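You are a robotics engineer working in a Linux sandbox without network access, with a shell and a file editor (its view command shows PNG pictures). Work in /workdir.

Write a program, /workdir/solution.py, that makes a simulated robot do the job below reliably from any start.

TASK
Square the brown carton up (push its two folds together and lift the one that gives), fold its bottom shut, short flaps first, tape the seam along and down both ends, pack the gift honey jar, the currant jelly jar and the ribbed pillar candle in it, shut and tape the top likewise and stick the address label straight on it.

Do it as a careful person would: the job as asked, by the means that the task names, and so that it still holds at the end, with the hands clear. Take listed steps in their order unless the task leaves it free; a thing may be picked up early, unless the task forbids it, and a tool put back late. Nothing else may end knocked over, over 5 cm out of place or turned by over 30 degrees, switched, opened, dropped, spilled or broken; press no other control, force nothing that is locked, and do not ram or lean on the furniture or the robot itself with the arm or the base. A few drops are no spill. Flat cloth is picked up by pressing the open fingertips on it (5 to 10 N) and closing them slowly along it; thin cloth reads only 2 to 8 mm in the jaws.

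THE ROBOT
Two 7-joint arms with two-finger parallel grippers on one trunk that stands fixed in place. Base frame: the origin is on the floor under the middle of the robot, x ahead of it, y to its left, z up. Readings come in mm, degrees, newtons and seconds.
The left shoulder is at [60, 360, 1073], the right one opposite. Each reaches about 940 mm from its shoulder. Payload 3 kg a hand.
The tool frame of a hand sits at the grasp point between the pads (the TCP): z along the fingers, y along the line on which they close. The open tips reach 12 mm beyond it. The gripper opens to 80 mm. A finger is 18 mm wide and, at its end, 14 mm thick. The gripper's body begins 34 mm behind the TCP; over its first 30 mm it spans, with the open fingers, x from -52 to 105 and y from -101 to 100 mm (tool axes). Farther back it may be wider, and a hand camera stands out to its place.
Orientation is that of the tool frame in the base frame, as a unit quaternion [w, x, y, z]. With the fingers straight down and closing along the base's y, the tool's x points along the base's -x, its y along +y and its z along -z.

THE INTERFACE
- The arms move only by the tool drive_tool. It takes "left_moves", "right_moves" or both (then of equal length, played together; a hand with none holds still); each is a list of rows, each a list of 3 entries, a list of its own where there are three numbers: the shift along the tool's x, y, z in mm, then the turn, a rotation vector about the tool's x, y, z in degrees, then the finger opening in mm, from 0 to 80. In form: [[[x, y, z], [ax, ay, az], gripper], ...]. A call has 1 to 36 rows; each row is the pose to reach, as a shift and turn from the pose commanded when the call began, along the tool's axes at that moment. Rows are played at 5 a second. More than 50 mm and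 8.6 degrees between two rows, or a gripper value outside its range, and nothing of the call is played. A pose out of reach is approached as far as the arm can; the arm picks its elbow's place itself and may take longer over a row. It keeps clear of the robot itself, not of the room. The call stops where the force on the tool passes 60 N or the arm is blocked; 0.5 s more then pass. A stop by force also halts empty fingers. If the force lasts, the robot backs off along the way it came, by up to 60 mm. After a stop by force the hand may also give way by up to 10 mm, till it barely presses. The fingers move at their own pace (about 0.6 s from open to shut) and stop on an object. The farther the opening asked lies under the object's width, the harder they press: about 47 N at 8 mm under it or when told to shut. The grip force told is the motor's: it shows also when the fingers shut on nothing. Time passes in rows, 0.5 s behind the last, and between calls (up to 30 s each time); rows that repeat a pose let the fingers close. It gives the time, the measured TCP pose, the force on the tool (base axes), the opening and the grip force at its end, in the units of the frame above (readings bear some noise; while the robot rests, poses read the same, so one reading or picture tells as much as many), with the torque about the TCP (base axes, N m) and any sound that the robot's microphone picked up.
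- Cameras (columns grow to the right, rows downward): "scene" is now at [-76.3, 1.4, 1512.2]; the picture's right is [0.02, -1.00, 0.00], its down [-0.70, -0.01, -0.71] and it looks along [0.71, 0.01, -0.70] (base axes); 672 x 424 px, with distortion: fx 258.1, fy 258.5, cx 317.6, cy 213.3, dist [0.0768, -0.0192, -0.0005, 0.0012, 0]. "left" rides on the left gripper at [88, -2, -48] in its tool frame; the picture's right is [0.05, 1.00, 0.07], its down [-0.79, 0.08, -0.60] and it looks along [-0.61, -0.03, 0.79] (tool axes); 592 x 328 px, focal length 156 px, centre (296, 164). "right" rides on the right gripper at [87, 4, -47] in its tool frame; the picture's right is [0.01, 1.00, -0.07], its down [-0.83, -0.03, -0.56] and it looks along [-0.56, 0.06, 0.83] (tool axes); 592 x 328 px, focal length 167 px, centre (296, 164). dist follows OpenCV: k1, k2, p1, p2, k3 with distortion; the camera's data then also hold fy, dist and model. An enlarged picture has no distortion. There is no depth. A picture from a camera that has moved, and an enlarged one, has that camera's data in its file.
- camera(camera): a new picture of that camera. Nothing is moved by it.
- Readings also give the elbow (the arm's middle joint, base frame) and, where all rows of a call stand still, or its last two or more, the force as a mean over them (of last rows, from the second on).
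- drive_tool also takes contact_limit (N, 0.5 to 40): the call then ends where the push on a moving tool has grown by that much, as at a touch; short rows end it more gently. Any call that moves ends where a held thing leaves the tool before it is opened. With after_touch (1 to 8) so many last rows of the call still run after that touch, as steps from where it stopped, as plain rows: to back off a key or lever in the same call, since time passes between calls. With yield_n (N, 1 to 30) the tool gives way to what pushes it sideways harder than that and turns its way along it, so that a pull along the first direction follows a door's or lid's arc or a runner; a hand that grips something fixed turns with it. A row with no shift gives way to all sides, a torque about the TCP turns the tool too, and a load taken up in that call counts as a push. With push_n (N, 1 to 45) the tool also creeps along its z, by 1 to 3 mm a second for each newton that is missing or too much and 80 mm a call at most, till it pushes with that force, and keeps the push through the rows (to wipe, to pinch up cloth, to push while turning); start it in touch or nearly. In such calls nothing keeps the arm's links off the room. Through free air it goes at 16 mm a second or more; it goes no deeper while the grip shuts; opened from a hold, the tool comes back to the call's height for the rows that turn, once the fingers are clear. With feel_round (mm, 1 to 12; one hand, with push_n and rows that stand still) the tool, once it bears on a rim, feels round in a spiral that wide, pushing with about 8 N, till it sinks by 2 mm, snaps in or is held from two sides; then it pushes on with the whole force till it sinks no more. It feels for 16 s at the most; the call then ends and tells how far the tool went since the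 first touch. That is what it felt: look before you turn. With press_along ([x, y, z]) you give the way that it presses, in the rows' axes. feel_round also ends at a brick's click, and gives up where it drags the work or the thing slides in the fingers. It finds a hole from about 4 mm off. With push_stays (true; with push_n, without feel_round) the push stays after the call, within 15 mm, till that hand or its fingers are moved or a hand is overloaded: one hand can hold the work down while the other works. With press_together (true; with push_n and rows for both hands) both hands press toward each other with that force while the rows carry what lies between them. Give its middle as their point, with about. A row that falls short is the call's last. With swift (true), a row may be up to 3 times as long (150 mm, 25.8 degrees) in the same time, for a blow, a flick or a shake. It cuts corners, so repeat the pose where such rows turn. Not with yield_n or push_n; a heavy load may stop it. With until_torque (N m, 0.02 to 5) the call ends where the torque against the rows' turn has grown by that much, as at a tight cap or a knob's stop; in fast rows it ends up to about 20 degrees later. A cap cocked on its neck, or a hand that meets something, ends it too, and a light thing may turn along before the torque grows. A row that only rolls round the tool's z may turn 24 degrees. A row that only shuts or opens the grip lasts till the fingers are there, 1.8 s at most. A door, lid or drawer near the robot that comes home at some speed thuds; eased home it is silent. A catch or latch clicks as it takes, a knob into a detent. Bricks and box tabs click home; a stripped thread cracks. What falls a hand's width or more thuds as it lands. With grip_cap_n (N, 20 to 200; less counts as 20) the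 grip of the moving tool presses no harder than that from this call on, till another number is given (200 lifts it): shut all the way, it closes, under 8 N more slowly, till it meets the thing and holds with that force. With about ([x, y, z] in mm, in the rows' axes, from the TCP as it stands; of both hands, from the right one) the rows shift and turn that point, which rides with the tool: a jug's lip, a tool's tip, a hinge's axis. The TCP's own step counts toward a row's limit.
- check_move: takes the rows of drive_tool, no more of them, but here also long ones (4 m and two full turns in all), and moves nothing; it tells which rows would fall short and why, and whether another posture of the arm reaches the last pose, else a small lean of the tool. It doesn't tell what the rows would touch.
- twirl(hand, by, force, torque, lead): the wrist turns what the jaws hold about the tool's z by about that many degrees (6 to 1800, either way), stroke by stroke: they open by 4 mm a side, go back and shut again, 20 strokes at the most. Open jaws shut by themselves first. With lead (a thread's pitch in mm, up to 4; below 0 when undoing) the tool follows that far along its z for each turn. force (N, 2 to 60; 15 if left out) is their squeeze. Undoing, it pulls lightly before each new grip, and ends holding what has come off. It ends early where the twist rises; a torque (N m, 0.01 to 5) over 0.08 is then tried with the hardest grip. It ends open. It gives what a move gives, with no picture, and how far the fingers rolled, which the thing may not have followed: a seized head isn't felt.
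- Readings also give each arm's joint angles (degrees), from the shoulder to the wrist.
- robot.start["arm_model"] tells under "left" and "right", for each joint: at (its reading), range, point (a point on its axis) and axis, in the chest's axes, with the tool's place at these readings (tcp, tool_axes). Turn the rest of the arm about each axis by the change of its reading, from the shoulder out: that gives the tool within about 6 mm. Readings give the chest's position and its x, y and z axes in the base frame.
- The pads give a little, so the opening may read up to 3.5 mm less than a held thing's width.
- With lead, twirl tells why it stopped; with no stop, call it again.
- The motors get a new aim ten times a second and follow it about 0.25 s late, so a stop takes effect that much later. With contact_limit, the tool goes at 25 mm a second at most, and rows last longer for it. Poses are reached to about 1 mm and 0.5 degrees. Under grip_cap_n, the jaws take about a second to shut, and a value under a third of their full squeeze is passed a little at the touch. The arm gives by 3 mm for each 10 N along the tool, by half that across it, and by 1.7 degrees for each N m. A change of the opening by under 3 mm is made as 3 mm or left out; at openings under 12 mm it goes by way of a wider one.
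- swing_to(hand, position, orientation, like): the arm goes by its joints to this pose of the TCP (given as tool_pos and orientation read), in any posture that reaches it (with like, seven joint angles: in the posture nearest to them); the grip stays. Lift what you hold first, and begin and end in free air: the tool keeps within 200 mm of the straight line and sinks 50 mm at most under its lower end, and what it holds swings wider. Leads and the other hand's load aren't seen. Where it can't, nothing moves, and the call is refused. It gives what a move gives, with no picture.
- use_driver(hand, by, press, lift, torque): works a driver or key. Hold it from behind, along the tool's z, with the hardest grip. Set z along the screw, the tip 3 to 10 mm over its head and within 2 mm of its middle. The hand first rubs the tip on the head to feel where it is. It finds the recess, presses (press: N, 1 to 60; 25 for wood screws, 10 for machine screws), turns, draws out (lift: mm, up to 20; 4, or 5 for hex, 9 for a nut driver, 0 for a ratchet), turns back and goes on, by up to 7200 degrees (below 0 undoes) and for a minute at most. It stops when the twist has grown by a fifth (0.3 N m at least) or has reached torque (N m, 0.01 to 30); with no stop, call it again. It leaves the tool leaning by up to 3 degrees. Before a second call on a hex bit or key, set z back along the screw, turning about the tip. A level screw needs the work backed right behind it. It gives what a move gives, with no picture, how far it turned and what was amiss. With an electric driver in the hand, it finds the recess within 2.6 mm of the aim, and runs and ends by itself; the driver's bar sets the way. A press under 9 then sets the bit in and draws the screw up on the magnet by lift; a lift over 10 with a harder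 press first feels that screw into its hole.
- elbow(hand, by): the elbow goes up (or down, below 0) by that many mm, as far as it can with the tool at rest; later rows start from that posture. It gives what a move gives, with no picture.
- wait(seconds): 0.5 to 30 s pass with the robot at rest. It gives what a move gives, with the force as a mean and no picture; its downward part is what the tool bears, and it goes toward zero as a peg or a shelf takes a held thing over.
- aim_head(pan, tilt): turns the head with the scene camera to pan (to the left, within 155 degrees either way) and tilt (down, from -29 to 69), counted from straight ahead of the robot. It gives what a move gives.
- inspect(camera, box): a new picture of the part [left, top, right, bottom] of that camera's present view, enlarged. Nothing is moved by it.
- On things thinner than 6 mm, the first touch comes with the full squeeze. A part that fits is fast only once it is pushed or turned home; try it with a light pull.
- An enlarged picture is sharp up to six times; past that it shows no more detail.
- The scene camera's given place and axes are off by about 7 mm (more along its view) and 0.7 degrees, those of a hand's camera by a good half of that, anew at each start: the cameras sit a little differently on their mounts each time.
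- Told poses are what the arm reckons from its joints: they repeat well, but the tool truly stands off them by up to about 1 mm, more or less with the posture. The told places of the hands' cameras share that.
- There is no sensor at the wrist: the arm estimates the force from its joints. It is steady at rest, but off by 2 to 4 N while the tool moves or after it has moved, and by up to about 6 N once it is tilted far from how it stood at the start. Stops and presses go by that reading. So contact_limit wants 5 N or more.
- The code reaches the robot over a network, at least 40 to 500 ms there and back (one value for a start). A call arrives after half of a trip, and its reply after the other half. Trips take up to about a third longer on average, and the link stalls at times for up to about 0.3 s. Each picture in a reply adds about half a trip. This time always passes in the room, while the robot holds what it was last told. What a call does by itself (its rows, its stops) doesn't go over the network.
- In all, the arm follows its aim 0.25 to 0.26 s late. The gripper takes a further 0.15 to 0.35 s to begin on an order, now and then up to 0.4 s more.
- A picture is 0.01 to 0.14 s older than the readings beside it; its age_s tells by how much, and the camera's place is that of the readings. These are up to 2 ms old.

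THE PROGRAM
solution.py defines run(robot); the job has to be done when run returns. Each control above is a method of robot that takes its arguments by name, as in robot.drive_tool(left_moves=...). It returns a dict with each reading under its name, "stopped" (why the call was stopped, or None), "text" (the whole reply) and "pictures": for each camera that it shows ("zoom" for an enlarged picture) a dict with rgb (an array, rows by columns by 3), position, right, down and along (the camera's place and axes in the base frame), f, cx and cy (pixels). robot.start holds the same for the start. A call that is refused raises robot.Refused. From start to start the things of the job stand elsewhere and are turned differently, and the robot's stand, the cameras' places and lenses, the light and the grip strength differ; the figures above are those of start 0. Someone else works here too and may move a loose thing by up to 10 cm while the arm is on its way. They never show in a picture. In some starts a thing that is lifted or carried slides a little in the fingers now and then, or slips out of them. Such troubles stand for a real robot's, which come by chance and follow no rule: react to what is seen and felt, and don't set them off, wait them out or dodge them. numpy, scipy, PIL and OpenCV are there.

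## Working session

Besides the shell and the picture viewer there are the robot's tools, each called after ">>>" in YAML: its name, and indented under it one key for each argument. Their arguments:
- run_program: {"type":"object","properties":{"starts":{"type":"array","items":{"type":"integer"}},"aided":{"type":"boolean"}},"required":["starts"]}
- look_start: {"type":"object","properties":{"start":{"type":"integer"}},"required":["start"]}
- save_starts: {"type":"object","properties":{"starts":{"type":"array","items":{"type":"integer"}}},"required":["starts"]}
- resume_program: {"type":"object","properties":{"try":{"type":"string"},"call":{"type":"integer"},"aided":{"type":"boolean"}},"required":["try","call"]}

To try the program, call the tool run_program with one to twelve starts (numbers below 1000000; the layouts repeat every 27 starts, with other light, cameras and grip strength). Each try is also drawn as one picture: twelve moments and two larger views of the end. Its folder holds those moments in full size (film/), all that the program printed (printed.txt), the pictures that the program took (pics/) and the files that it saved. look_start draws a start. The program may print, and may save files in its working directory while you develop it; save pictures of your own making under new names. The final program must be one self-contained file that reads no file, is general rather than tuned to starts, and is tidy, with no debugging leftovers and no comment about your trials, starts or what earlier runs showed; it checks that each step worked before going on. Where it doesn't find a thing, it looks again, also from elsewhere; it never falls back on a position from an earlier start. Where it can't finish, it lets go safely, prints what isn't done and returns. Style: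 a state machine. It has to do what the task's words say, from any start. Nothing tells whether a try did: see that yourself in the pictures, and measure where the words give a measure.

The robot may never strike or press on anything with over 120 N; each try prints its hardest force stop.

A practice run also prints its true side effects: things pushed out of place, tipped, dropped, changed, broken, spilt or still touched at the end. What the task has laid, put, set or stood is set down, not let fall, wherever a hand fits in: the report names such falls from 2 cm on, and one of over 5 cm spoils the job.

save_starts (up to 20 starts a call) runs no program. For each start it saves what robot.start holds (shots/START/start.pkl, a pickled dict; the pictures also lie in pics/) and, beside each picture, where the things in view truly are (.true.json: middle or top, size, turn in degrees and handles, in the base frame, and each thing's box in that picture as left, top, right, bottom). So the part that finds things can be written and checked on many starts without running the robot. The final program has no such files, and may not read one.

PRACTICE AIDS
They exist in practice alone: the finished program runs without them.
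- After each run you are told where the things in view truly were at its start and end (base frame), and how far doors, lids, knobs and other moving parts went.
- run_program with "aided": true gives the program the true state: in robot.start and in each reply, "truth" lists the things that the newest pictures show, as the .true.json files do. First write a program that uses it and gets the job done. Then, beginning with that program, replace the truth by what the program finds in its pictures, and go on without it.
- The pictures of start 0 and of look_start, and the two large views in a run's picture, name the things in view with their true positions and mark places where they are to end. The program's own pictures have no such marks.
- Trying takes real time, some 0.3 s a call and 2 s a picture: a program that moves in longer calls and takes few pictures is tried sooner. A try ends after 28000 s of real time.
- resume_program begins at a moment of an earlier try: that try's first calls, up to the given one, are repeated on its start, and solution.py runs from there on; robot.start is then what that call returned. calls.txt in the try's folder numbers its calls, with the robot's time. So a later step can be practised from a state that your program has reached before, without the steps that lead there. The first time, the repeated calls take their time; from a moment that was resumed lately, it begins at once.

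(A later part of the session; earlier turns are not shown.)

>>> run_program:
  starts: [196,198,204,205,216,218,220]
  aided: true

```text
start 196: the program ran to its end; ended at 605 s after 266 calls; force stops 0; side effects: parcel gun on the floor; picture: runs/127_start196/film.png
truly, at the start (base frame, mm): brown carton middle [686.0, -234.0, 750.0], turned -86.0 degrees; gift honey jar middle [621.0, -4.0, 783.0], turned 41.0 degrees; brown carton inside top [644.0, -236.0, 832.0], turned -86.0 degrees; currant jelly jar middle [726.0, -41.0, 783.0], turned -114.0 degrees; ribbed pillar candle middle [714.0, 130.0, 778.0], turned -4.0 degrees; address label middle [861.0, 44.0, 823.0], turned -103.0 degrees; brown carton front bottom flap middle [598.0, -239.0, 750.0], turned to 0.0 degrees (shut 90.0, open 0.0); brown carton back bottom flap middle [608.0, -399.0, 759.0], turned to 0.0 degrees (shut 90.0, open 0.0); brown carton left bottom flap middle [600.0, -209.0, 757.0], turned to 0.0 degrees (shut 90.0, open 0.0); brown carton left wall middle [684.0, -204.0, 757.0], turned to 2.0 degrees (shut 90.0, open 0.0); brown carton back wall middle [696.0, -393.0, 759.0], turned to 178.0 degrees (shut 90.0, open 0.0)
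truly, at the end (base frame, mm): brown carton middle [633.0, -202.0, 877.0], turned -32.0 degrees; gift honey jar middle [614.0, 141.0, 783.0], turned 42.0 degrees; currant jelly jar middle [620.0, 225.0, 783.0], turned -114.0 degrees; ribbed pillar candle middle [714.0, 130.0, 778.0], turned -4.0 degrees; address label middle [861.0, 44.0, 823.0], turned -103.0 degrees
truly, parts that move: brown carton front bottom flap turns from 90 (shut) to 0 (open) degrees: 0 at the start, -134.5 to 90.3 on the way, 36.8 at the end; brown carton back bottom flap turns from 90 (shut) to 0 (open) degrees: 0 at the start, -4 to 90.3 on the way, 51.1 at the end; brown carton left bottom flap turns from 90 (shut) to 0 (open) degrees: 0 at the start, -1 to 110.1 on the way, 86.8 at the end; brown carton left wall turns from 90 (shut) to 0 (open) degrees: 2 at the start, 2 to 135 on the way, 89.4 at the end; brown carton back wall turns from 90 (shut) to 0 (open) degrees: 178 at the start, 45 to 178 on the way, 90.6 at the end; brown carton left top flap turns from 90 (shut) to 0 (open) degrees: 0 at the start, 0 to 0.4 on the way, 0.3 at the end; brown carton front top flap turns from 90 (shut) to 0 (open) degrees: 0 at the start, -2.1 to 0.9 on the way, 0.5 at the end; brown carton right bottom flap turns from 90 (shut) to 0 (open) degrees: -0 at the start, -0 to 113.1 on the way, 87.6 at the end

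start 198: the program ran to its end; ended at 1285 s after 549 calls; force stops 0; side effects: none; picture: runs/127_start198/film.png
truly, at the start (base frame, mm): brown carton middle [688.0, -39.0, 732.0], turned -86.0 degrees; gift honey jar middle [807.0, 313.0, 765.0], turned -30.0 degrees; brown carton inside top [646.0, -42.0, 814.0], turned -86.0 degrees; currant jelly jar middle [709.0, 159.0, 765.0], turned -72.0 degrees; ribbed pillar candle middle [638.0, 316.0, 760.0], turned -141.0 degrees; address label middle [903.0, 125.0, 805.0], turned -94.0 degrees; brown carton back bottom flap middle [611.0, -204.0, 741.0], turned to 0.0 degrees (shut 90.0, open 0.0); brown carton front bottom flap middle [599.0, -45.0, 732.0], turned to 0.0 degrees (shut 90.0, open 0.0); brown carton left bottom flap middle [601.0, -15.0, 739.0], turned to 0.0 degrees (shut 90.0, open 0.0); brown carton back wall middle [699.0, -198.0, 741.0], turned to 178.0 degrees (shut 90.0, open 0.0); brown carton left wall middle [686.0, -9.0, 739.0], turned to 2.0 degrees (shut 90.0, open 0.0); brown carton back top flap middle [788.0, -192.0, 741.0], turned to 0.0 degrees (shut 90.0, open 0.0); brown carton left top flap middle [770.0, -2.0, 739.0], turned to 0.0 degrees (shut 90.0, open 0.0); brown carton front top flap middle [776.0, -32.0, 732.0], turned to 0.0 degrees (shut 90.0, open 0.0)
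truly, at the end (base frame, mm): brown carton middle [665.0, -208.0, 859.0], turned -27.0 degrees; gift honey jar middle [807.0, 313.0, 765.0], turned -30.0 degrees; brown carton inside top [702.0, -135.0, 901.0], turned -27.0 degrees; currant jelly jar middle [756.0, 195.0, 765.0], turned -78.0 degrees; ribbed pillar candle middle [638.0, 316.0, 760.0], turned -141.0 degrees; address label middle [903.0, 125.0, 805.0], turned -94.0 degrees
truly, parts that move: brown carton back bottom flap turns from 90 (shut) to 0 (open) degrees: 0 at the start, -6.2 to 90.3 on the way, 53 at the end; brown carton front bottom flap turns from 90 (shut) to 0 (open) degrees: 0 at the start, -133.8 to 90.3 on the way, 35.1 at the end; brown carton left bottom flap turns from 90 (shut) to 0 (open) degrees: 0 at the start, -1 to 113.6 on the way, 88.4 at the end; brown carton back wall turns from 90 (shut) to 0 (open) degrees: 178 at the start, 45 to 178 on the way, 92.3 at the end; brown carton left wall turns from 90 (shut) to 0 (open) degrees: 2 at the start, 2 to 135 on the way, 87.7 at the end; brown carton back top flap turns from 90 (shut) to 0 (open) degrees: 0 at the start, -0.3 to 2.7 on the way, 1.1 at the end; brown carton left top flap turns from 90 (shut) to 0 (open) degrees: 0 at the start, 0 to 0 on the way, -0 at the end; brown carton front top flap turns from 90 (shut) to 0 (open) degrees: 0 at the start, -2.4 to 3.3 on the way, 1 at the end

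start 204: the program ran to its end; ended at 781 s after 329 calls; force stops 0; side effects: none; picture: runs/127_start204/film.png
truly, at the start (base frame, mm): brown carton middle [647.0, -114.0, 738.0], turned -91.0 degrees; gift honey jar middle [637.0, 263.0, 771.0], turned 73.0 degrees; brown carton inside top [605.0, -113.0, 820.0], turned -91.0 degrees; currant jelly jar middle [774.0, 178.0, 771.0], turned 115.0 degrees; ribbed pillar candle middle [675.0, 74.0, 766.0], turned 143.0 degrees; address label middle [853.0, 103.0, 811.0], turned -93.0 degrees; brown carton back bottom flap middle [556.0, -272.0, 748.0], turned to 0.0 degrees (shut 90.0, open 0.0); brown carton front bottom flap middle [558.0, -113.0, 738.0], turned to 0.0 degrees (shut 90.0, open 0.0); brown carton back wall middle [644.0, -274.0, 748.0], turned to 178.0 degrees (shut 90.0, open 0.0); brown carton left bottom flap middle [563.0, -82.0, 745.0], turned to 0.0 degrees (shut 90.0, open 0.0); parcel string ball middle [806.0, 387.0, 766.0], turned -64.0 degrees; brown carton left wall middle [648.0, -84.0, 745.0], turned to 2.0 degrees (shut 90.0, open 0.0); brown carton back top flap middle [733.0, -276.0, 748.0], turned to 0.0 degrees (shut 90.0, open 0.0); brown carton front top flap middle [736.0, -116.0, 738.0], turned to 0.0 degrees (shut 90.0, open 0.0); brown carton left top flap middle [733.0, -86.0, 745.0], turned to 0.0 degrees (shut 90.0, open 0.0); label feeder middle [879.0, 102.0, 774.0], turned -93.0 degrees
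truly, at the end (base frame, mm): brown carton middle [668.0, -207.0, 865.0], turned -11.0 degrees; gift honey jar middle [637.0, 263.0, 771.0], turned 73.0 degrees; brown carton inside top [683.0, -127.0, 907.0], turned -11.0 degrees; currant jelly jar middle [774.0, 178.0, 771.0], turned 115.0 degrees; ribbed pillar candle middle [718.0, 242.0, 766.0], turned 143.0 degrees; address label middle [853.0, 103.0, 811.0], turned -93.0 degrees
truly, parts that move: brown carton back bottom flap turns from 90 (shut) to 0 (open) degrees: 0 at the start, -3.9 to 90.3 on the way, 52.9 at the end; brown carton front bottom flap turns from 90 (shut) to 0 (open) degrees: 0 at the start, -134.4 to 90.3 on the way, 35.6 at the end; brown carton back wall turns from 90 (shut) to 0 (open) degrees: 178 at the start, 45 to 178 on the way, 92.4 at the end; brown carton left bottom flap turns from 90 (shut) to 0 (open) degrees: 0 at the start, -1.1 to 113.8 on the way, 88.4 at the end; brown carton left wall turns from 90 (shut) to 0 (open) degrees: 2 at the start, 2 to 135 on the way, 87.6 at the end; brown carton back top flap turns from 90 (shut) to 0 (open) degrees: 0 at the start, -0.5 to 2 on the way, 0.3 at the end; brown carton front top flap turns from 90 (shut) to 0 (open) degrees: 0 at the start, -3.5 to 1.6 on the way, 0.1 at the end; brown carton left top flap turns from 90 (shut) to 0 (open) degrees: 0 at the start, 0 to 0 on the way, 0 at the end

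start 205: the program ran to its end; ended at 658 s after 330 calls; force stops 0; side effects: none; picture: runs/127_start205/film.png
truly, at the start (base frame, mm): gift honey jar middle [879.0, 52.0, 783.0], turned -95.0 degrees; brown carton inside top [694.0, -212.0, 832.0], turned -116.0 degrees; currant jelly jar middle [790.0, 117.0, 783.0], turned 24.0 degrees; ribbed pillar candle middle [643.0, 31.0, 778.0], turned 88.0 degrees; address label middle [853.0, -47.0, 823.0], turned -97.0 degrees; brown carton back bottom flap middle [582.0, -335.0, 759.0], turned to 0.0 degrees (shut 90.0, open 0.0); brown carton right bottom flap middle [572.0, -364.0, 753.0], turned to -0.0 degrees (shut 90.0, open 0.0); parcel string ball middle [777.0, 263.0, 778.0], turned -141.0 degrees; brown carton back wall middle [661.0, -374.0, 759.0], turned to 178.0 degrees (shut 90.0, open 0.0); brown carton front bottom flap middle [652.0, -192.0, 750.0], turned to 0.0 degrees (shut 90.0, open 0.0); brown carton left bottom flap middle [669.0, -166.0, 757.0], turned to 0.0 degrees (shut 90.0, open 0.0); label feeder middle [878.0, -49.0, 786.0], turned -97.0 degrees; brown carton left wall middle [745.0, -204.0, 757.0], turned to 2.0 degrees (shut 90.0, open 0.0); brown carton back top flap middle [741.0, -414.0, 759.0], turned to 0.0 degrees (shut 90.0, open 0.0)
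truly, at the end (base frame, mm): brown carton middle [635.0, -216.0, 877.0], turned -26.0 degrees; gift honey jar middle [879.0, 52.0, 783.0], turned -95.0 degrees; brown carton inside top [671.0, -143.0, 919.0], turned -26.0 degrees; currant jelly jar middle [790.0, 117.0, 783.0], turned 24.0 degrees; ribbed pillar candle middle [643.0, 208.0, 778.0], turned 88.0 degrees; address label middle [853.0, -47.0, 823.0], turned -97.0 degrees
truly, parts that move: brown carton back bottom flap turns from 90 (shut) to 0 (open) degrees: 0 at the start, -5.6 to 90.3 on the way, 52.6 at the end; brown carton right bottom flap turns from 90 (shut) to 0 (open) degrees: -0 at the start, -0 to 115 on the way, 88 at the end; brown carton back wall turns from 90 (shut) to 0 (open) degrees: 178 at the start, 45 to 178 on the way, 91 at the end; brown carton front bottom flap turns from 90 (shut) to 0 (open) degrees: 0 at the start, -133.5 to 90.3 on the way, 35.7 at the end; brown carton left bottom flap turns from 90 (shut) to 0 (open) degrees: 0 at the start, -0.5 to 116.6 on the way, 86.9 at the end; brown carton left wall turns from 90 (shut) to 0 (open) degrees: 2 at the start, 2 to 135 on the way, 89 at the end; brown carton back top flap turns from 90 (shut) to 0 (open) degrees: 0 at the start, 0 to 12.4 on the way, 0.5 at the end; brown carton left top flap turns from 90 (shut) to 0 (open) degrees: 0 at the start, 0 to 0.4 on the way, 0.3 at the end

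start 216: the program ran to its end; ended at 482 s after 251 calls; force stops 0; side effects: parcel gun on the floor; picture: runs/127_start216/film.png
truly, at the start (base frame, mm): brown carton middle [772.0, -215.0, 745.0], turned -96.0 degrees; gift honey jar middle [678.0, 147.0, 778.0], turned 37.0 degrees; brown carton inside top [730.0, -211.0, 826.0], turned -96.0 degrees; currant jelly jar middle [652.0, -59.0, 778.0], turned 50.0 degrees; ribbed pillar candle middle [758.0, 200.0, 773.0], turned -77.0 degrees; address label middle [835.0, 16.0, 818.0], turned -85.0 degrees; parcel string ball middle [819.0, 265.0, 773.0], turned -55.0 degrees; label feeder middle [861.0, 18.0, 780.0], turned -85.0 degrees; brown carton back bottom flap middle [666.0, -365.0, 754.0], turned to 0.0 degrees (shut 90.0, open 0.0); brown carton front bottom flap middle [683.0, -206.0, 745.0], turned to 0.0 degrees (shut 90.0, open 0.0); brown carton left bottom flap middle [691.0, -176.0, 751.0], turned to 0.0 degrees (shut 90.0, open 0.0); brown carton right bottom flap middle [667.0, -395.0, 747.0], turned to -0.0 degrees (shut 90.0, open 0.0); brown carton back wall middle [755.0, -374.0, 754.0], turned to 178.0 degrees (shut 90.0, open 0.0); brown paper reel middle [1053.0, 195.0, 843.0], turned -26.0 degrees; brown carton left wall middle [775.0, -185.0, 751.0], turned to 2.0 degrees (shut 90.0, open 0.0)
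truly, at the end (base frame, mm): brown carton middle [648.0, -216.0, 872.0], turned -24.0 degrees; gift honey jar middle [678.0, 147.0, 778.0], turned 37.0 degrees; brown carton inside top [682.0, -141.0, 914.0], turned -24.0 degrees; currant jelly jar middle [584.0, 162.0, 778.0], turned 50.0 degrees; ribbed pillar candle middle [758.0, 200.0, 773.0], turned -77.0 degrees; address label middle [835.0, 16.0, 818.0], turned -85.0 degrees
truly, parts that move: brown carton back bottom flap turns from 90 (shut) to 0 (open) degrees: 0 at the start, -5.9 to 90.3 on the way, 52.9 at the end; brown carton front bottom flap turns from 90 (shut) to 0 (open) degrees: 0 at the start, -134.6 to 90.3 on the way, 35.8 at the end; brown carton left bottom flap turns from 90 (shut) to 0 (open) degrees: 0 at the start, -0.4 to 115.8 on the way, 88 at the end; brown carton right bottom flap turns from 90 (shut) to 0 (open) degrees: -0 at the start, -0 to 119.4 on the way, 88.6 at the end; brown carton back wall turns from 90 (shut) to 0 (open) degrees: 178 at the start, 45 to 178 on the way, 91.8 at the end; brown carton left wall turns from 90 (shut) to 0 (open) degrees: 2 at the start, 2 to 135 on the way, 88.2 at the end; brown carton back top flap turns from 90 (shut) to 0 (open) degrees: 0 at the start, -0.2 to 14.4 on the way, 4.7 at the end; brown carton front top flap turns from 90 (shut) to 0 (open) degrees: 0 at the start, -1.5 to 4.2 on the way, 1 at the end

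start 218: the program ran to its end; ended at 752 s after 343 calls; force stops 1, the hardest at 60 N; side effects: none; picture: runs/127_start218/film.png
truly, at the start (base frame, mm): brown carton middle [696.0, -253.0, 751.0], turned -98.0 degrees; gift honey jar middle [735.0, -83.0, 784.0], turned 71.0 degrees; brown carton inside top [654.0, -247.0, 833.0], turned -98.0 degrees; currant jelly jar middle [754.0, 133.0, 784.0], turned 48.0 degrees; ribbed pillar candle middle [701.0, 3.0, 779.0], turned 50.0 degrees; address label middle [849.0, 11.0, 825.0], turned -117.0 degrees; brown carton back bottom flap middle [585.0, -399.0, 761.0], turned to 0.0 degrees (shut 90.0, open 0.0); brown carton front bottom flap middle [608.0, -240.0, 751.0], turned to 0.0 degrees (shut 90.0, open 0.0); brown carton left bottom flap middle [616.0, -211.0, 758.0], turned to 0.0 degrees (shut 90.0, open 0.0); brown carton back wall middle [673.0, -411.0, 761.0], turned to 178.0 degrees (shut 90.0, open 0.0); brown carton left wall middle [700.0, -223.0, 758.0], turned to 2.0 degrees (shut 90.0, open 0.0); brown carton back top flap middle [761.0, -424.0, 761.0], turned to 0.0 degrees (shut 90.0, open 0.0); brown carton left top flap middle [784.0, -236.0, 758.0], turned to 0.0 degrees (shut 90.0, open 0.0)
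truly, at the end (base frame, mm): brown carton middle [629.0, -211.0, 878.0], turned -29.0 degrees; gift honey jar middle [666.0, 90.0, 784.0], turned 71.0 degrees; brown carton inside top [668.0, -140.0, 920.0], turned -29.0 degrees; currant jelly jar middle [754.0, 133.0, 784.0], turned 48.0 degrees; ribbed pillar candle middle [583.0, 156.0, 779.0], turned 52.0 degrees; address label middle [849.0, 11.0, 825.0], turned -117.0 degrees
truly, parts that move: brown carton back bottom flap turns from 90 (shut) to 0 (open) degrees: 0 at the start, -5.6 to 90.3 on the way, 52.9 at the end; brown carton front bottom flap turns from 90 (shut) to 0 (open) degrees: 0 at the start, -133.5 to 90.3 on the way, 35.9 at the end; brown carton left bottom flap turns from 90 (shut) to 0 (open) degrees: 0 at the start, 0 to 90 on the way, 88.3 at the end; brown carton back wall turns from 90 (shut) to 0 (open) degrees: 178 at the start, 45 to 178 on the way, 92.1 at the end; brown carton left wall turns from 90 (shut) to 0 (open) degrees: 2 at the start, 2 to 135 on the way, 87.9 at the end; brown carton back top flap turns from 90 (shut) to 0 (open) degrees: 0 at the start, -1.3 to 8.7 on the way, 0.7 at the end; brown carton left top flap turns from 90 (shut) to 0 (open) degrees: 0 at the start, 0 to 0.5 on the way, 0.5 at the end; brown carton front top flap turns from 90 (shut) to 0 (open) degrees: 0 at the start, -2.6 to 5 on the way, 1.6 at the end

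start 220: the program ran to its end; ended at 694 s after 316 calls; force stops 0; side effects: none; picture: runs/127_start220/film.png
truly, at the start (base frame, mm): brown carton middle [705.0, -210.0, 742.0], turned -73.0 degrees; gift honey jar middle [625.0, 153.0, 775.0], turned -2.0 degrees; brown carton inside top [665.0, -223.0, 823.0], turned -73.0 degrees; currant jelly jar middle [647.0, 36.0, 775.0], turned -65.0 degrees; ribbed pillar candle middle [747.0, 154.0, 770.0], turned -5.0 degrees; address label middle [799.0, 15.0, 815.0], turned -82.0 degrees; parcel string ball middle [755.0, 330.0, 770.0], turned -30.0 degrees; brown carton left bottom flap middle [615.0, -207.0, 748.0], turned to 0.0 degrees (shut 90.0, open 0.0); brown carton front bottom flap middle [620.0, -237.0, 742.0], turned to 0.0 degrees (shut 90.0, open 0.0); brown carton left wall middle [696.0, -182.0, 748.0], turned to 2.0 degrees (shut 90.0, open 0.0); brown carton back bottom flap middle [668.0, -390.0, 751.0], turned to 0.0 degrees (shut 90.0, open 0.0); label feeder middle [825.0, 18.0, 777.0], turned -82.0 degrees; brown carton back wall middle [753.0, -363.0, 751.0], turned to 178.0 degrees (shut 90.0, open 0.0); brown carton left top flap middle [777.0, -156.0, 748.0], turned to 0.0 degrees (shut 90.0, open 0.0); brown carton front top flap middle [790.0, -184.0, 742.0], turned to 0.0 degrees (shut 90.0, open 0.0)
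truly, at the end (base frame, mm): brown carton middle [667.0, -207.0, 869.0], turned -21.0 degrees; gift honey jar middle [625.0, 153.0, 775.0], turned -2.0 degrees; brown carton inside top [697.0, -131.0, 911.0], turned -21.0 degrees; currant jelly jar middle [574.0, 221.0, 775.0], turned -65.0 degrees; ribbed pillar candle middle [747.0, 154.0, 770.0], turned -5.0 degrees; address label middle [799.0, 15.0, 815.0], turned -82.0 degrees
truly, parts that move: brown carton left bottom flap turns from 90 (shut) to 0 (open) degrees: 0 at the start, -0.5 to 115.8 on the way, 88.4 at the end; brown carton front bottom flap turns from 90 (shut) to 0 (open) degrees: 0 at the start, -135.6 to 90.3 on the way, 35.7 at the end; brown carton left wall turns from 90 (shut) to 0 (open) degrees: 2 at the start, 2 to 135 on the way, 87.8 at the end; brown carton back bottom flap turns from 90 (shut) to 0 (open) degrees: 0 at the start, -4.5 to 90.3 on the way, 53 at the end; brown carton back wall turns from 90 (shut) to 0 (open) degrees: 178 at the start, 45 to 178 on the way, 92.2 at the end; brown carton left top flap turns from 90 (shut) to 0 (open) degrees: 0 at the start, 0 to 0 on the way, -0 at the end; brown carton front top flap turns from 90 (shut) to 0 (open) degrees: 0 at the start, -1.9 to 1.9 on the way, 0.6 at the end; brown carton right bottom flap turns from 90 (shut) to 0 (open) degrees: -0 at the start, -0 to 114 on the way, 89.7 at the end
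```

```bash
cd /workdir/dev && ls && cat lf.sh && cat x.py && ./lf.sh 127 170 | head -150
```

```text
aid.py
arm.py
b.py
bak
bp.py
cal.py
cam.py
common.py
e.py
e1.py
ed.py
gun_hand.pkl
gun_old.pkl
harness.py
kin.py
last.sh
lay.py
lays.py
ld.py
lf.sh
lg.sh
lib0.py
lint.py
log.txt
low.py
lt.sh
mc.py
mk.sh
mont.py
off.py
old_roll.py
pv.py
reach1.py
reach2.py
rp.py
src
st.py
sv.py
t.py
t1.py
t10.py
t11.py
t12.py
t13.py
t14.py
t15.py
t16.py
t17.py
t18.py
t19.py
t2.py
t20.py
t3.py
t4.py
t5.py
t6.py
t7.py
t8.py
t9.py
tcal.py
tfl.py
tg.py
tg2.py
tg3.py
tg4.py
tg5.py
tgh.py
tgn.py
tgood.py
tr.sh
trg.py
tup.py
vg.py
x.py
#!/bin/bash
# lf.sh RUN : troubles only
for d in $(ls -d /workdir/runs/$(printf %03d $1)_* | sort -V); do echo "## ${d##*start}: $(grep -E '^==|^=(return_gun|fetch_carton|find_fold|stand_good|hold_shut)|^[a-z_]+:|FAIL|BAD|STOP|EXC|label on|thud|backing' $d/log.txt | grep -vE '^   lyin.*FAIL' | cut -c1-${2:-130} | tr '\n' ' ' | tr -s ' ')"; done
D.drops=0
_pl=Bot._play
def _play(s,rows,options):
    if D.state=='fetch_gun' and any(x.name=='fetch_gun' and 'bring' in (x.line or '') for x in traceback.extract_stack()):
        if not D.drops: D.rng=np.random.default_rng(int(abs(s.robot.start['right_tool_pos'][0]*10+s.now['clock']*100)))
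        D.drops+=1; r=rows['right']; k=int(D.rng.uniform(0.05,1)*(len(r)-3))
        _pl(s,{'right':r[:k]+[p.jaws(34) for p in (r+r[-1:]*5)[k:k+5]]},options)
        log(f'drop: {k}/{len(r)} at {fmt(r[k].p)}'); D.state='dropped'
        s.jaws('right',0); raise Trouble('dropped')
    return _pl(s,rows,options)
Bot._play=_play
_step=Job.step
def step(s,state):
    if state=='fetch_gun':
        if D.drops>=7: return 'end'
        s.troubles.clear(); s.visits.clear()
    r=_step(s,state)
    if state=='find_gun' and D.drops: log(f'gun: {fmt(s.gun.c[:2])},{s.gun.yaw:.0f},{s.gun.corner:.0f} -> {r}@{D.n}')
    return r
Job.step=step
## 196:  [225] fetch_gun:18 r 608,-487,1053 F-2,-1,-1 g34 heard: thud, thud drop: 8/30 at 603,-529,1009 fetch_gun: dropped [] @226 gun ? FAIL gun ? FAIL gun: 712,-583,40,90 -> tip_gun@235 tip_gun: the tape gun is not to be seen ['gun = self.eyes.seek("right", self.eyes.gun_o'] @239 gun ? FAIL gun ? FAIL gun: 712,-583,40,90 -> tip_gun@245 tip_gun: the tape gun is not to be seen ['gun = self.eyes.seek("right", self.eyes.gun_o'] @249 gun ? FAIL gun ? FAIL gun: 712,-583,40,90 -> tip_gun@255 tip_gun: the tape gun is not to be seen ['gun = self.eyes.seek("right", self.eyes.gun_o'] @259 == end @264 t=604 
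## 198:  [179] fetch_gun:18 r 631,-439,1089 F1,-0,-3 g34 heard: thud drop: 14/31 at 621,-479,1045 fetch_gun: dropped [] @180 gun: 711,-418,-127,90 -> return_gun@187 =return_gun@187 return_gun: a hand met something in its way ['bot.reach(script["reach"])'] @191 gun: 714,-416,-127,90 -> return_gun@197 =return_gun@197 return_gun: a hand met something in its way ['bot.reach(script["reach"])'] @200 gun: 716,-414,-128,90 -> return_gun@206 =return_gun@206 gun: 708,-539,-128,90 -> return_gun@217 =return_gun@217 gun: 787,-441,8,90 -> fetch_gun@233 [242] fetch_gun:18 r 644,-367,1072 F-2,-2,-3 g34 heard: thud drop: 23/31 at 644,-387,1143 fetch_gun: dropped [] @243 gun: 773,-404,148,90 -> return_gun@250 =return_gun@250 gun: 791,-445,6,90 -> fetch_gun@266 [275] fetch_gun:18 r 610,-520,1002 F3,-2,-1 g34 heard: thud drop: 6/31 at 600,-560,958 fetch_gun: dropped [] @276 gun: 636,-559,11,90 -> return_gun@283 =return_gun@283 gun: 786,-447,6,90 -> fetch_gun@298 [307] fetch_gun:18 r 642,-364,1043 F-1,-2,-5 g34 heard: thud drop: 25/30 at 644,-371,1099 fetch_gun: dropped [] @308 gun ? FAIL gun ? FAIL gun: 785,-447,6,90 -> tip_gun@317 gun ? FAIL gun ? FAIL gun: 785,-447,6,90 -> tip_gun@331 gun ? FAIL gun ? FAIL gun: 785,-447,6,90 -> tip_gun@345 gun ? FAIL gun ? FAIL gun: 785,-447,6,90 -> tip_gun@359 gun ? FAIL gun ? FAIL gun: 785,-447,6,90 -> tip_gun@373 gun ? FAIL gun ? FAIL gun: 785,-447,6,90 -> tip_gun@387 gun ? FAIL gun ? FAIL gun: 785,-447,6,90 -> tip_gun@401 gun ? FAIL gun ? FAIL gun: 785,-447,6,90 -> tip_gun@415 gun ? FAIL gun ? FAIL gun: 785,-447,6,90 -> tip_gun@429 gun ? FAIL gun ? FAIL gun: 785,-447,6,90 -> tip_gun@443 gun ? FAIL gun ? FAIL gun: 785,-447,6,90 -> tip_gun@457 gun ? FAIL gun ? FAIL gun: 785,-447,6,90 -> tip_gun@471 gun ? FAIL gun ? FAIL gun: 785,-447,6,90 -> tip_gun@485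 gun ? FAIL gun ? FAIL gun: 785,-447,6,90 -> tip_gun@499 gun ? FAIL gun ? FAIL gun: 785,-447,6,90 -> tip_gun@513 gun ? FAIL gun ? FAIL gun: 785,-447,6,90 -> tip_gun@527 find_gun: the work does not get on [] @537 gun: 785,-447,6,90 -> find_gun@540 find_gun: the work does not get on [] @540 gun: 785,-447,6,90 -> find_gun@542 find_gun: the work does not get on [] @542 gun: 785,-447,6,90 -> end@547 == end @547 t=1284 
## 204: drop: 8/28 at 608,-511,1018 fetch_gun: dropped [] @178 gun: 640,-340,-32,-90 -> return_gun@185 =return_gun@185 gun: 708,-547,24,-90 -> return_gun@201 =return_gun@201 gun: 709,-556,26,90 -> fetch_gun@217 [226] fetch_gun:18 r 607,-511,1018 F-1,-1,-1 g34 heard: thud drop: 4/28 at 602,-550,975 fetch_gun: dropped [] @227 gun: 664,-537,8,90 -> return_gun@234 =return_gun@234 gun: 702,-561,26,90 -> fetch_gun@249 [258] fetch_gun:18 r 619,-442,1094 F-2,2,-0 g34 heard: thud drop: 11/28 at 613,-482,1051 fetch_gun: dropped [] @259 gun ? FAIL gun: 839,-355,-106,-90 -> return_gun@269 =return_gun@269 gun ? FAIL gun: 839,-353,-108,-90 -> return_gun@288 =return_gun@288 return_gun: the gun's handle is not in the jaws ['require(abs(bot.gap("right") - 26) < 9, "the '] @293 gun ? FAIL gun: 840,-361,-114,-90 -> return_gun@303 =return_gun@303 return_gun: a hand met something in its way ['bot.reach(script["reach"])'] @307 gun ? FAIL gun: 841,-360,-114,-90 -> return_gun@316 =return_gun@316 return_gun: a hand met something in its way ['bot.reach(script["reach"])'] @320 == end @327 t=781 
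## 205:  [242] fetch_gun:18 r 628,-368,1061 F1,0,4 g34 heard: thud drop: 25/29 at 631,-371,1089 fetch_gun: dropped [] @243 gun: 882,-402,166,90 -> return_gun@250 =return_gun@250 gun: 769,-483,166,90 -> return_gun@261 =return_gun@261 gun: 688,-665,10,90 -> fetch_gun@277 [286] fetch_gun:18 r 624,-430,1116 F0,0,2 g34 heard: thud drop: 13/29 at 617,-470,1073 fetch_gun: dropped [] @287 gun ? FAIL gun ? FAIL gun: 687,-661,10,90 -> tip_gun@297 tip_gun: the arms cannot reach the work ['self.draw_by_roll(Box(gun.at(-8, 0, 108), gun'] @301 gun ? FAIL gun ? FAIL gun: 687,-661,10,90 -> tip_gun@308 tip_gun: the arms cannot reach the work ['self.draw_by_roll(Box(gun.at(-8, 0, 108), gun'] @312 gun ? FAIL gun ? FAIL gun: 687,-661,10,90 -> tip_gun@319 tip_gun: the arms cannot reach the work ['self.draw_by_roll(Box(gun.at(-8, 0, 108), gun'] @323 == end @328 t=658 
## 216:  [210] fetch_gun:18 r 619,-490,1046 F-0,-1,-1 g34 heard: thud, thud drop: 8/30 at 608,-529,1003 fetch_gun: dropped [] @211 gun ? FAIL gun ? FAIL gun: 800,-631,-16,90 -> tip_gun@220 tip_gun: the tape gun is not to be seen ['gun = self.eyes.seek("right", self.eyes.gun_o'] @224 gun ? FAIL gun ? FAIL gun: 800,-631,-16,90 -> tip_gun@230 tip_gun: the tape gun is not to be seen ['gun = self.eyes.seek("right", self.eyes.gun_o'] @234 gun ? FAIL gun ? FAIL gun: 800,-631,-16,90 -> tip_gun@240 tip_gun: the tape gun is not to be seen ['gun = self.eyes.seek("right", self.eyes.gun_o'] @244 == end @249 t=482 
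## 218:  [43] carry:16 l 703,1,887 F-0,1,2 g38 STOP row 4 (left hand): the held thing left the tool; the commanded pose is now clear_way: stopped in row 4 (left hand): the held thing left the tool; the comm ['self.move_aside(min(self.in_way, key=lambda g'] @43 fold_short: a hand met something in its way ['bot.gently(script["crease second"])'] @224 [267] fetch_gun:18 r 604,-508,1031 F0,1,-1 g34 heard: thud drop: 6/30 at 601,-549,988 fetch_gun: dropped [] @268 gun: 684,-563,18,90 -> return_gun@275 =return_gun@275 return_gun: a hand met something in its way ['bot.reach(script["lay"], 20, 15)'] @285 gun: 722,-647,12,90 -> return_gun@295 =return_gun@295 return_gun: a hand met something in its way ['bot.reach(script["lay"], 20, 15)'] @303 [305] put_back:7 r 584,-695,953 F1,3,-1 g22 STOP row 7 (right hand): the force on the tool passed its limit at 60 N (the re gun ? FAIL gun ? FAIL gun: 722,-647,12,90 -> tip_gun@317 tip_gun: the arms cannot reach the work ['self.draw_by_roll(Box(gun.at(-8, 0, 108), gun'] @318 gun ? FAIL gun ? FAIL gun: 722,-647,12,90 -> tip_gun@326 tip_gun: the arms cannot reach the work ['self.draw_by_roll(Box(gun.at(-8, 0, 108), gun'] @327 gun ? FAIL gun ? FAIL gun: 722,-647,12,90 -> tip_gun@335 tip_gun: the arms cannot reach the work ['self.draw_by_roll(Box(gun.at(-8, 0, 108), gun'] @336 == end @341 t=751 
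## 220:  [215] fetch_gun:18 r 642,-432,1109 F0,-0,2 g34 heard: thud drop: 15/31 at 629,-471,1066 fetch_gun: dropped [] @216 gun ? FAIL gun: 850,-380,-94,-90 -> return_gun@226 =return_gun@226 gun: 773,-478,-94,-90 -> return_gun@237 =return_gun@237 gun: 825,-554,-8,-90 -> return_gun@253 =return_gun@253 gun: 812,-562,-6,90 -> fetch_gun@269 [278] fetch_gun:18 r 606,-541,990 F0,0,-0 g34 heard: thud drop: 3/30 at 656,-565,951 fetch_gun: dropped [] @279 gun ? FAIL gun ? FAIL gun: 808,-567,-6,90 -> tip_gun@290 tip_gun: the arms cannot reach the work ['self.draw_by_roll(Box(gun.at(-8, 0, 108), gun'] @291 gun ? FAIL gun ? FAIL gun: 808,-567,-6,90 -> tip_gun@299 tip_gun: the arms cannot reach the work ['self.draw_by_roll(Box(gun.at(-8, 0, 108), gun'] @300 gun ? FAIL gun ? FAIL gun: 808,-567,-6,90 -> tip_gun@308 tip_gun: the arms cannot reach the work ['self.draw_by_roll(Box(gun.at(-8, 0, 108), gun'] @309 == end @314 t=693 
```

```bash
cd /workdir/dev && mv x.py bak/x_drop.py && python b.py >/dev/null; for s in 198 204 205 218 220; do ls ../runs/127_start$s/film | tail -3 | tr '\n' ' '; echo; done; grep -n "def \|^class" src/60_job.py | sed -n 1,200p | awk -F'def ' '{print $1 $2}' | tr -s ' ' | tr '\n' ' '
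```

```text
09_945s.png 10_1164s.png 11_1285s.png 
09_526s.png 10_728s.png 11_781s.png 
09_466s.png 10_581s.png 11_658s.png 
09_520s.png 10_724s.png 11_752s.png 
09_501s.png 10_621s.png 11_694s.png 
25:class Job: 28: __init__(self, robot): 38: run(self): 44: step(self, state): 57: done(self, part): 61: bottom_shut(self): 65: unpacked(self): 72: back_off(self, hands): 76: let_go(hand): 82: rise(hand): 85: goes_well(action, *arguments): 102: holding(self, hand, *parts): 106: put_back(self): 119: set_down(self, hand, depth): 124: has_moved(self, was, now, leeway): 129: see(self, *likely): 134: due(self): 147: find_goods(self): 155: others(self, good): 158: neighbours(self, good): 161: has_room(self, good, script, slack=0): 168: carton_balls(self): 171: with_room(self, good, scripts, parts, slack=0): 174: carry(self, good, goal, scripts): 199: part_with(self, hand, good, place, leave): 211: draw(self, hand, script, name): 222: carton_room(self): 226: free_places(self, good, balls): 236: move_aside(self, good): 251: prepare(self): 263: feel_table(self): 275: survey(self): 293: clear_way(self): 297: find_good(self): 316: ways_to_stand(self, good, fallen, yaws=(0, 60, -60, 120, -120)): 320: draw_good(self): 322: way_is_clear(place): 338: stand_good(self): 353: approach_flat(self, script): 360: nudge(self): 370: square(self): 387: find_fold(self): 397: stand_up(self): 414: find_tube(self): 428: find_carton(self): 436: on_spot(self): 440: fetch_carton(self): 458: spread(self): 484: fold_short(self): 513: crease_between_walls(self, script, first, holder): 529: fold_long(self): 552: hold_shut(self): 563: turn_over(self): 586: bend_back(self): 600: find_side_up(self): 602: standing(height): 617: find_gun(self): 631: beside_carton(self, scripts): 636: draw_by_roll(self, top, shifts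): 641: tip_gun(self): 649: draw_gun(self): 657: return_gun(self): 681: fetch_gun(self): 702: tape(self): 729: check_tape(self): 745: ways_into(self, good, place, camera): 753: pack(self): 775: make_room(self): 794: take_label(self): 805: stick_label(self): 820: dab(self, dabs): 827: check_label(self): 836:run(robot): 
```

```bash
cd /workdir/dev && python mont.py -c 3 -w 640 ../runs/127_start198/film/11_* ../runs/127_start204/film/11_* ../runs/127_start205/film/11_* ../runs/127_start218/film/11_* ../runs/127_start220/film/11_*; sed -n 1,125p src/60_job.py; sed -n 211,222p src/60_job.py; sed -n 617,745p src/60_job.py
```

```text
/workdir/runs/127_start196 (1920, 800) ['11_1285s.png', '11_781s.png', '11_658s.png', '11_752s.png', '11_694s.png']


# ---------------------------------------------------------------- the job

SIDES = ((1, 1), (-1, 1), (1, -1), (-1, -1))
FLAT_HEIGHT = 13.2
TRIES, VISITS = 3, 16

# The places in the carton, in the order of filling: along, across, where the hand's camera points, and for which goods.
BERTHS = (47, -8, 180, (HONEY, JELLY)), (0, 42, -90, (CANDLE,)), (-48, -8, 0, (HONEY, JELLY))

# The parts of a script in which a good is taken; and the hand's leans to try, each with the margin that it may give up.
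TAKING = "approach", "reach", "lift"
GRIP_LEANS = ([0], 0), ([-22, 22], 0), ([-40, 40], 0), ([-12, 12, -25, 25], 7), ([-12, 12, -25, 25], 13)

# Where to go on after trouble in a state; other states are simply tried again.
AGAIN = {"clear_way": "find_good", "pack": "find_good", "stand_good": "find_good", "draw_good": "find_good",
         "nudge": "survey", "square": "find_fold", "stand_up": "find_tube", "fetch_carton": "find_carton",
         "spread": "find_carton", "fold_short": "find_carton", "fold_long": "find_carton", "hold_shut": "find_carton",
         "tip_gun": "find_gun", "draw_gun": "find_gun", "return_gun": "find_gun", "fetch_gun": "find_gun",
         "tape": "find_gun", "check_tape": "find_carton", "turn_over": "find_side_up", "bend_back": "find_side_up",
         "take_label": "make_room", "stick_label": "check_label", "check_label": "make_room"}


class Job:
    """The state machine. Each state does one step, checks it and names the next state."""

    def __init__(self, robot):
        self.bot = Bot(robot)
        self.eyes = Eyes(self.bot)
        self.troubles, self.visits = Counter(), Counter()
        self.undone = ["squaring the carton", "taping its bottom", "packing", "taping its top", "labelling"]
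        self.goods, self.offset = {}, np.zeros(3)
        self.held = self.handled = self.gun_home = None
        self.holds_flaps = False
        self.flaps = self.aimed_flaps = UPRIGHT

    def run(self):
        state = "prepare"
        while state != "end":
            state = self.step(state)
        print("Not done: " + ", ".join(self.undone) if self.undone else "The parcel is ready.")

    def step(self, state):
        self.visits[state] += 1
        try:
            require(self.visits[state] <= VISITS, "the work does not get on")
            return getattr(self, state)()
        except Exception as trouble:
            print(f"Trouble in {state}: {trouble}")
        stage = state, len(self.undone), len(self.unpacked)
        self.troubles[stage] += 1
        again = self.troubles[stage] < TRIES
        backed_off = self.back_off(["right"] if again and self.holds_flaps else HANDS)
        return AGAIN.get(state, state) if again and backed_off else "end"

    def done(self, part):
        self.undone = [other for other in self.undone if other != part]

    @property
    def bottom_shut(self):
        return "taping its bottom" not in self.undone

    @property
    def unpacked(self):
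        if "packing" not in self.undone:
            return []
        return [good for good in GOODS if not (self.bottom_shut and self.box.holds(self.goods[good]))]

    # ------------------------------------------------------------ helpers of several states

    def back_off(self, hands):
        """Puts back what is held, and takes hands away from the work. Tells whether that went well."""
        bot = self.bot

        def let_go(hand):
            bot.settle(hand)
            require(not self.held or self.held[0] != hand, "the held thing has not been set down")
            if bot.aim[hand].gap < 3:
                bot.jaws(hand, min(80, bot.gap(hand) + 16))

        def rise(hand):
            bot.shift(hand, Z * np.clip(bot.floor + 230 - bot.aim[hand].p[2], 0, 130), step=15)

        def goes_well(action, *arguments):
            try:
                action(*arguments)
                return True
            except Trouble as trouble:
                print(f"Trouble in backing off: {trouble}")
                return False

        for _ in range(TRIES):
            outcomes = [goes_well(partial(bot.call, "wait", seconds=1)), not self.held or goes_well(self.put_back)]
            upper_first = sorted(hands, key=lambda hand: -bot.aim[hand].p[2])
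            outcomes += [goes_well(let_go, hand) for hand in upper_first]
            outcomes += [goes_well(action, hand) for hand in upper_first for action in (rise, bot.park)]
            if all(outcomes):
                return True
        return False

    def holding(self, hand, *parts):
        """Notes that a hand holds a thing, which it will carry through these parts of a script."""
        self.held = hand, [pair[HANDS.index(hand)] for part in parts for pair in part]

    def put_back(self):
        """Takes the held thing back along its way, from the nearest pose of that on, as far as it goes."""
        bot, (hand, way) = self.bot, self.held
        here = bot.aim[hand]
        if bot.gap(hand) > 2:
            nearest = min(range(len(way)), key=lambda i: here.steps_to(way[i], 5, 2))
            with suppress(Trouble):
                bot.go(hand, here.up(max(0, way[nearest].p[2] - here.p[2])), *way[nearest::-1], step=20, hold=2)
            bot.call("wait", seconds=1)
        if bot.gap(hand) > 2:
            self.set_down(hand, bot.aim[hand].p[2] - self.eyes.table)
        self.held, self.let_go_at = None, bot.aim[hand].p

    def set_down(self, hand, depth):
        require(self.bot.touch(hand, -Z * depth), "nothing is felt under the thing to set down")
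        self.held, self.let_go_at = None, self.bot.aim[hand].p
        self.bot.jaws(hand, min(80, self.bot.gap(hand) + 18))

    def has_moved(self, was, now, leeway):
        """Whether a hand's camera finds a thing off its place. The same offset twice is one between the cameras."""
    def draw(self, hand, script, name):
        """Bears on a thing with the fingertips, and draws it over the table."""
        bot = self.bot
        end, clear = (script[part][-1][HANDS.index(hand)] for part in ("draw", "leave"))
        bot.both(script["approach"], hold=2)
        require(bot.touch(hand, -Z * 60), f"the {name} is not felt")
        bot.go(hand, end.up(bot.aim[hand].p[2] - end.p[2]), step=6, angle=4, hold=3, push_n=9)
        bot.jaws(hand, clear.gap)
        bot.both(script["leave"], step=15)
        bot.park(hand)

    def carton_room(self):
    def find_gun(self):
        """Looks for the gun; once taken, it has to lie again as it did."""
        try:
            self.gun = gun = self.eyes.seek("right", self.eyes.gun, self.layout.edge)
        except Trouble:
            if self.gun_home:
                return "tip_gun"
            raise
        home = self.gun_home or gun
        if gun.corner != home.corner or norm(gun.c - home.c) > 22 or abs(wrap(gun.yaw - home.yaw)) > 13:
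            return "return_gun"
        self.gun_home = None
        return "fetch_gun" if self.holds_flaps else "check_tape"

    def beside_carton(self, scripts):
        """Those scripts in which the right hand keeps off the carton, with the left hand staying where it is."""
        return [{"stay": lefts([self.bot.aim["left"]]), **script} for script in scripts
                if clearance(hand_balls(script), self.carton_balls()) > 5]

    def draw_by_roll(self, top, shifts):
        scripts = [draw_script("right", top, replace(top, c=top.c + shift), spin, 0, lean)
                   for shift, lean, spin in product(shifts, (0, 25), (180, 140, 220, 90, 270, 0))]
        self.draw("right", self.bot.begin(self.beside_carton(scripts), ["left"]), "tape gun")

    def tip_gun(self):
        """Tips over a gun that has fallen on edge; onto its proper side, if there is room for it there."""
        gun = self.eyes.seek("right", self.eyes.gun_on_edge, self.layout.edge)
        self.draw_by_roll(Box(gun.at(-8, 0, 108), gun.yaw),
                          [shift for shift in (gun.v * -85, gun.v * 85) if self.layout.inside(gun.c + shift) > 30
                           and room(self.carton_balls(), goods_posts([gun.c + shift]))[0] > 20])
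        return "find_gun"

    def draw_gun(self):
        """Draws a stray gun, whose butt the hand cannot get at, toward the open table."""
        roll = Box(self.gun.at(*GUN_HUB), self.gun.yaw)
        goal = vec(BENCH[0], self.box.c[1] - 430, roll.c[2])
        goal += self.layout.edge.u * (110 - self.layout.inside(goal))
        self.draw_by_roll(roll, [unit(goal - roll.c) * min(140, norm(goal - roll.c))])
        return "find_gun"

    def return_gun(self):
        bot, toward = self.bot, np.sign((self.gun.c[:2] - SHOULDERS["right"]) @ self.gun.v[:2])
        for lean, roll in product((GOOD_LEAN, 0, -25), (0, 12 * toward, 22 * toward)):
            scripts = self.beside_carton([return_script(self.gun, self.gun_home, lean, roll, side, way)
                                          for side in (0, 1) for way in (0, 1)])
            if bot.can_follow(scripts, ["left"]):
                break
        else:
            return "draw_gun"
        script = bot.begin(scripts, ["left"])
        bot.both(script["approach"])
        bot.reach(script["reach"])
        bot.jaws("right", 0, grip_cap_n=20)
        require(abs(bot.gap("right") - 26) < 9, "the gun's handle is not in the jaws")
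        self.holding("right", script["lay"][::-1], script["carry"][::-1])
        bot.both(script["lift"], step=15, hold=3)
        bot.both(script["carry"], step=20, angle=5, hold=3)
        bot.reach(script["lay"], 20, 15)
        self.held = None
        bot.jaws("right", 40)
        bot.both(script["leave"], step=20)
        bot.park("right")
        return "find_gun"

    def fetch_gun(self):
        bot, eyes, gun = self.bot, self.eyes, self.gun
        grasp = Pose(gun.at(*GUN_GRASP[:2], 28), turn(Z, gun.yaw) @ GUN_TO_TOOL, 0)
        self.taping = script = bot.begin([tape_script(self.box, grasp, bot.aim["left"], kind) for kind in (0, 1, -1)],
                                         staying=["left"], loads={"right": GUN_BALLS})
        bot.go("right", script["approach"][0][1], hold=1)
        with suppress(Trouble):
            self.gun = eyes.gun_near(gun, "right")
        if self.has_moved(gun.c, self.gun.c, 12):
            bot.park("right")
            return "find_gun"
        self.gun_home = gun
        bot.both(script["approach"][1:])
        bot.reach(script["reach"])
        bot.jaws("right", 0, grip_cap_n=200)
        require(abs(bot.gap("right") - 21) < 5, "the gun's handle is not in the jaws")
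        self.holding("right", script["lay"], script["back"][::-1])
        bot.both(script["lift"], step=20)
        bot.both(script["bring"], step=30, hold=2)
        return "tape"

    def tape(self):
        bot, script, run = self.bot, self.taping, TapeRun(self.bot, self.box)
        self.holds_flaps = False
        bot.bear("left", run.HOLD)
        bot.both(script["true up"], step=10, hold=2)
        bot.both(script["rise"], step=20)
        run.land(50, -60, 70)
        lay = rights([pose.by(pose.R[:, 0] * run.slid) for _, pose in script["lay"]])
        self.holding("right", lay, script["back"][::-1])
        require(run.slid < 38, "the gun has slid far out of the jaws")
        run.climb()
        run.land(96, 0, 40)
        run.roll_to(70)
        bot.both(script["change"][:-1], step=20, hold=1)
        bot.settle("left")
        bot.go("left", script["change"][-1][0].up(-3), step=8, hold=2)
        bot.bear("left", run.HOLD)
        run.roll_to(-95)
        run.descend()
        run.cut()
        bot.both(script["back"], step=30)
        bot.both(lay, step=20, hold=2)
        self.set_down("right", 30)
        bot.move(left=[bot.aim["left"].up(70)], right=[bot.aim["right"].up(110)], step=20)
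        bot.park()
        return "find_gun"

    def check_tape(self):
        bot, eyes = self.bot, self.eyes
        self.see(SHUT)
        require(eyes.is_shut(self.box) and eyes.seam_is_taped(self.box), "the seam is not taped all along")
        require(eyes.end_is_taped(self.box, -1, "scene"), "the near end is not taped")
        bot.both(bot.begin([peek_script(self.box, lean) for lean in (10, 0, -10)])["peek"], hold=2)
        require(eyes.end_is_taped(self.box, 1, "right"), "the far end is not taped")
        bot.park()
        if self.bottom_shut:
            self.done("taping its top")
            return "make_room"
        self.done("taping its bottom")
        return "turn_over"

    # ------------------------------------------------------------ states: goods and label

    def ways_into(self, good, place, camera):
```

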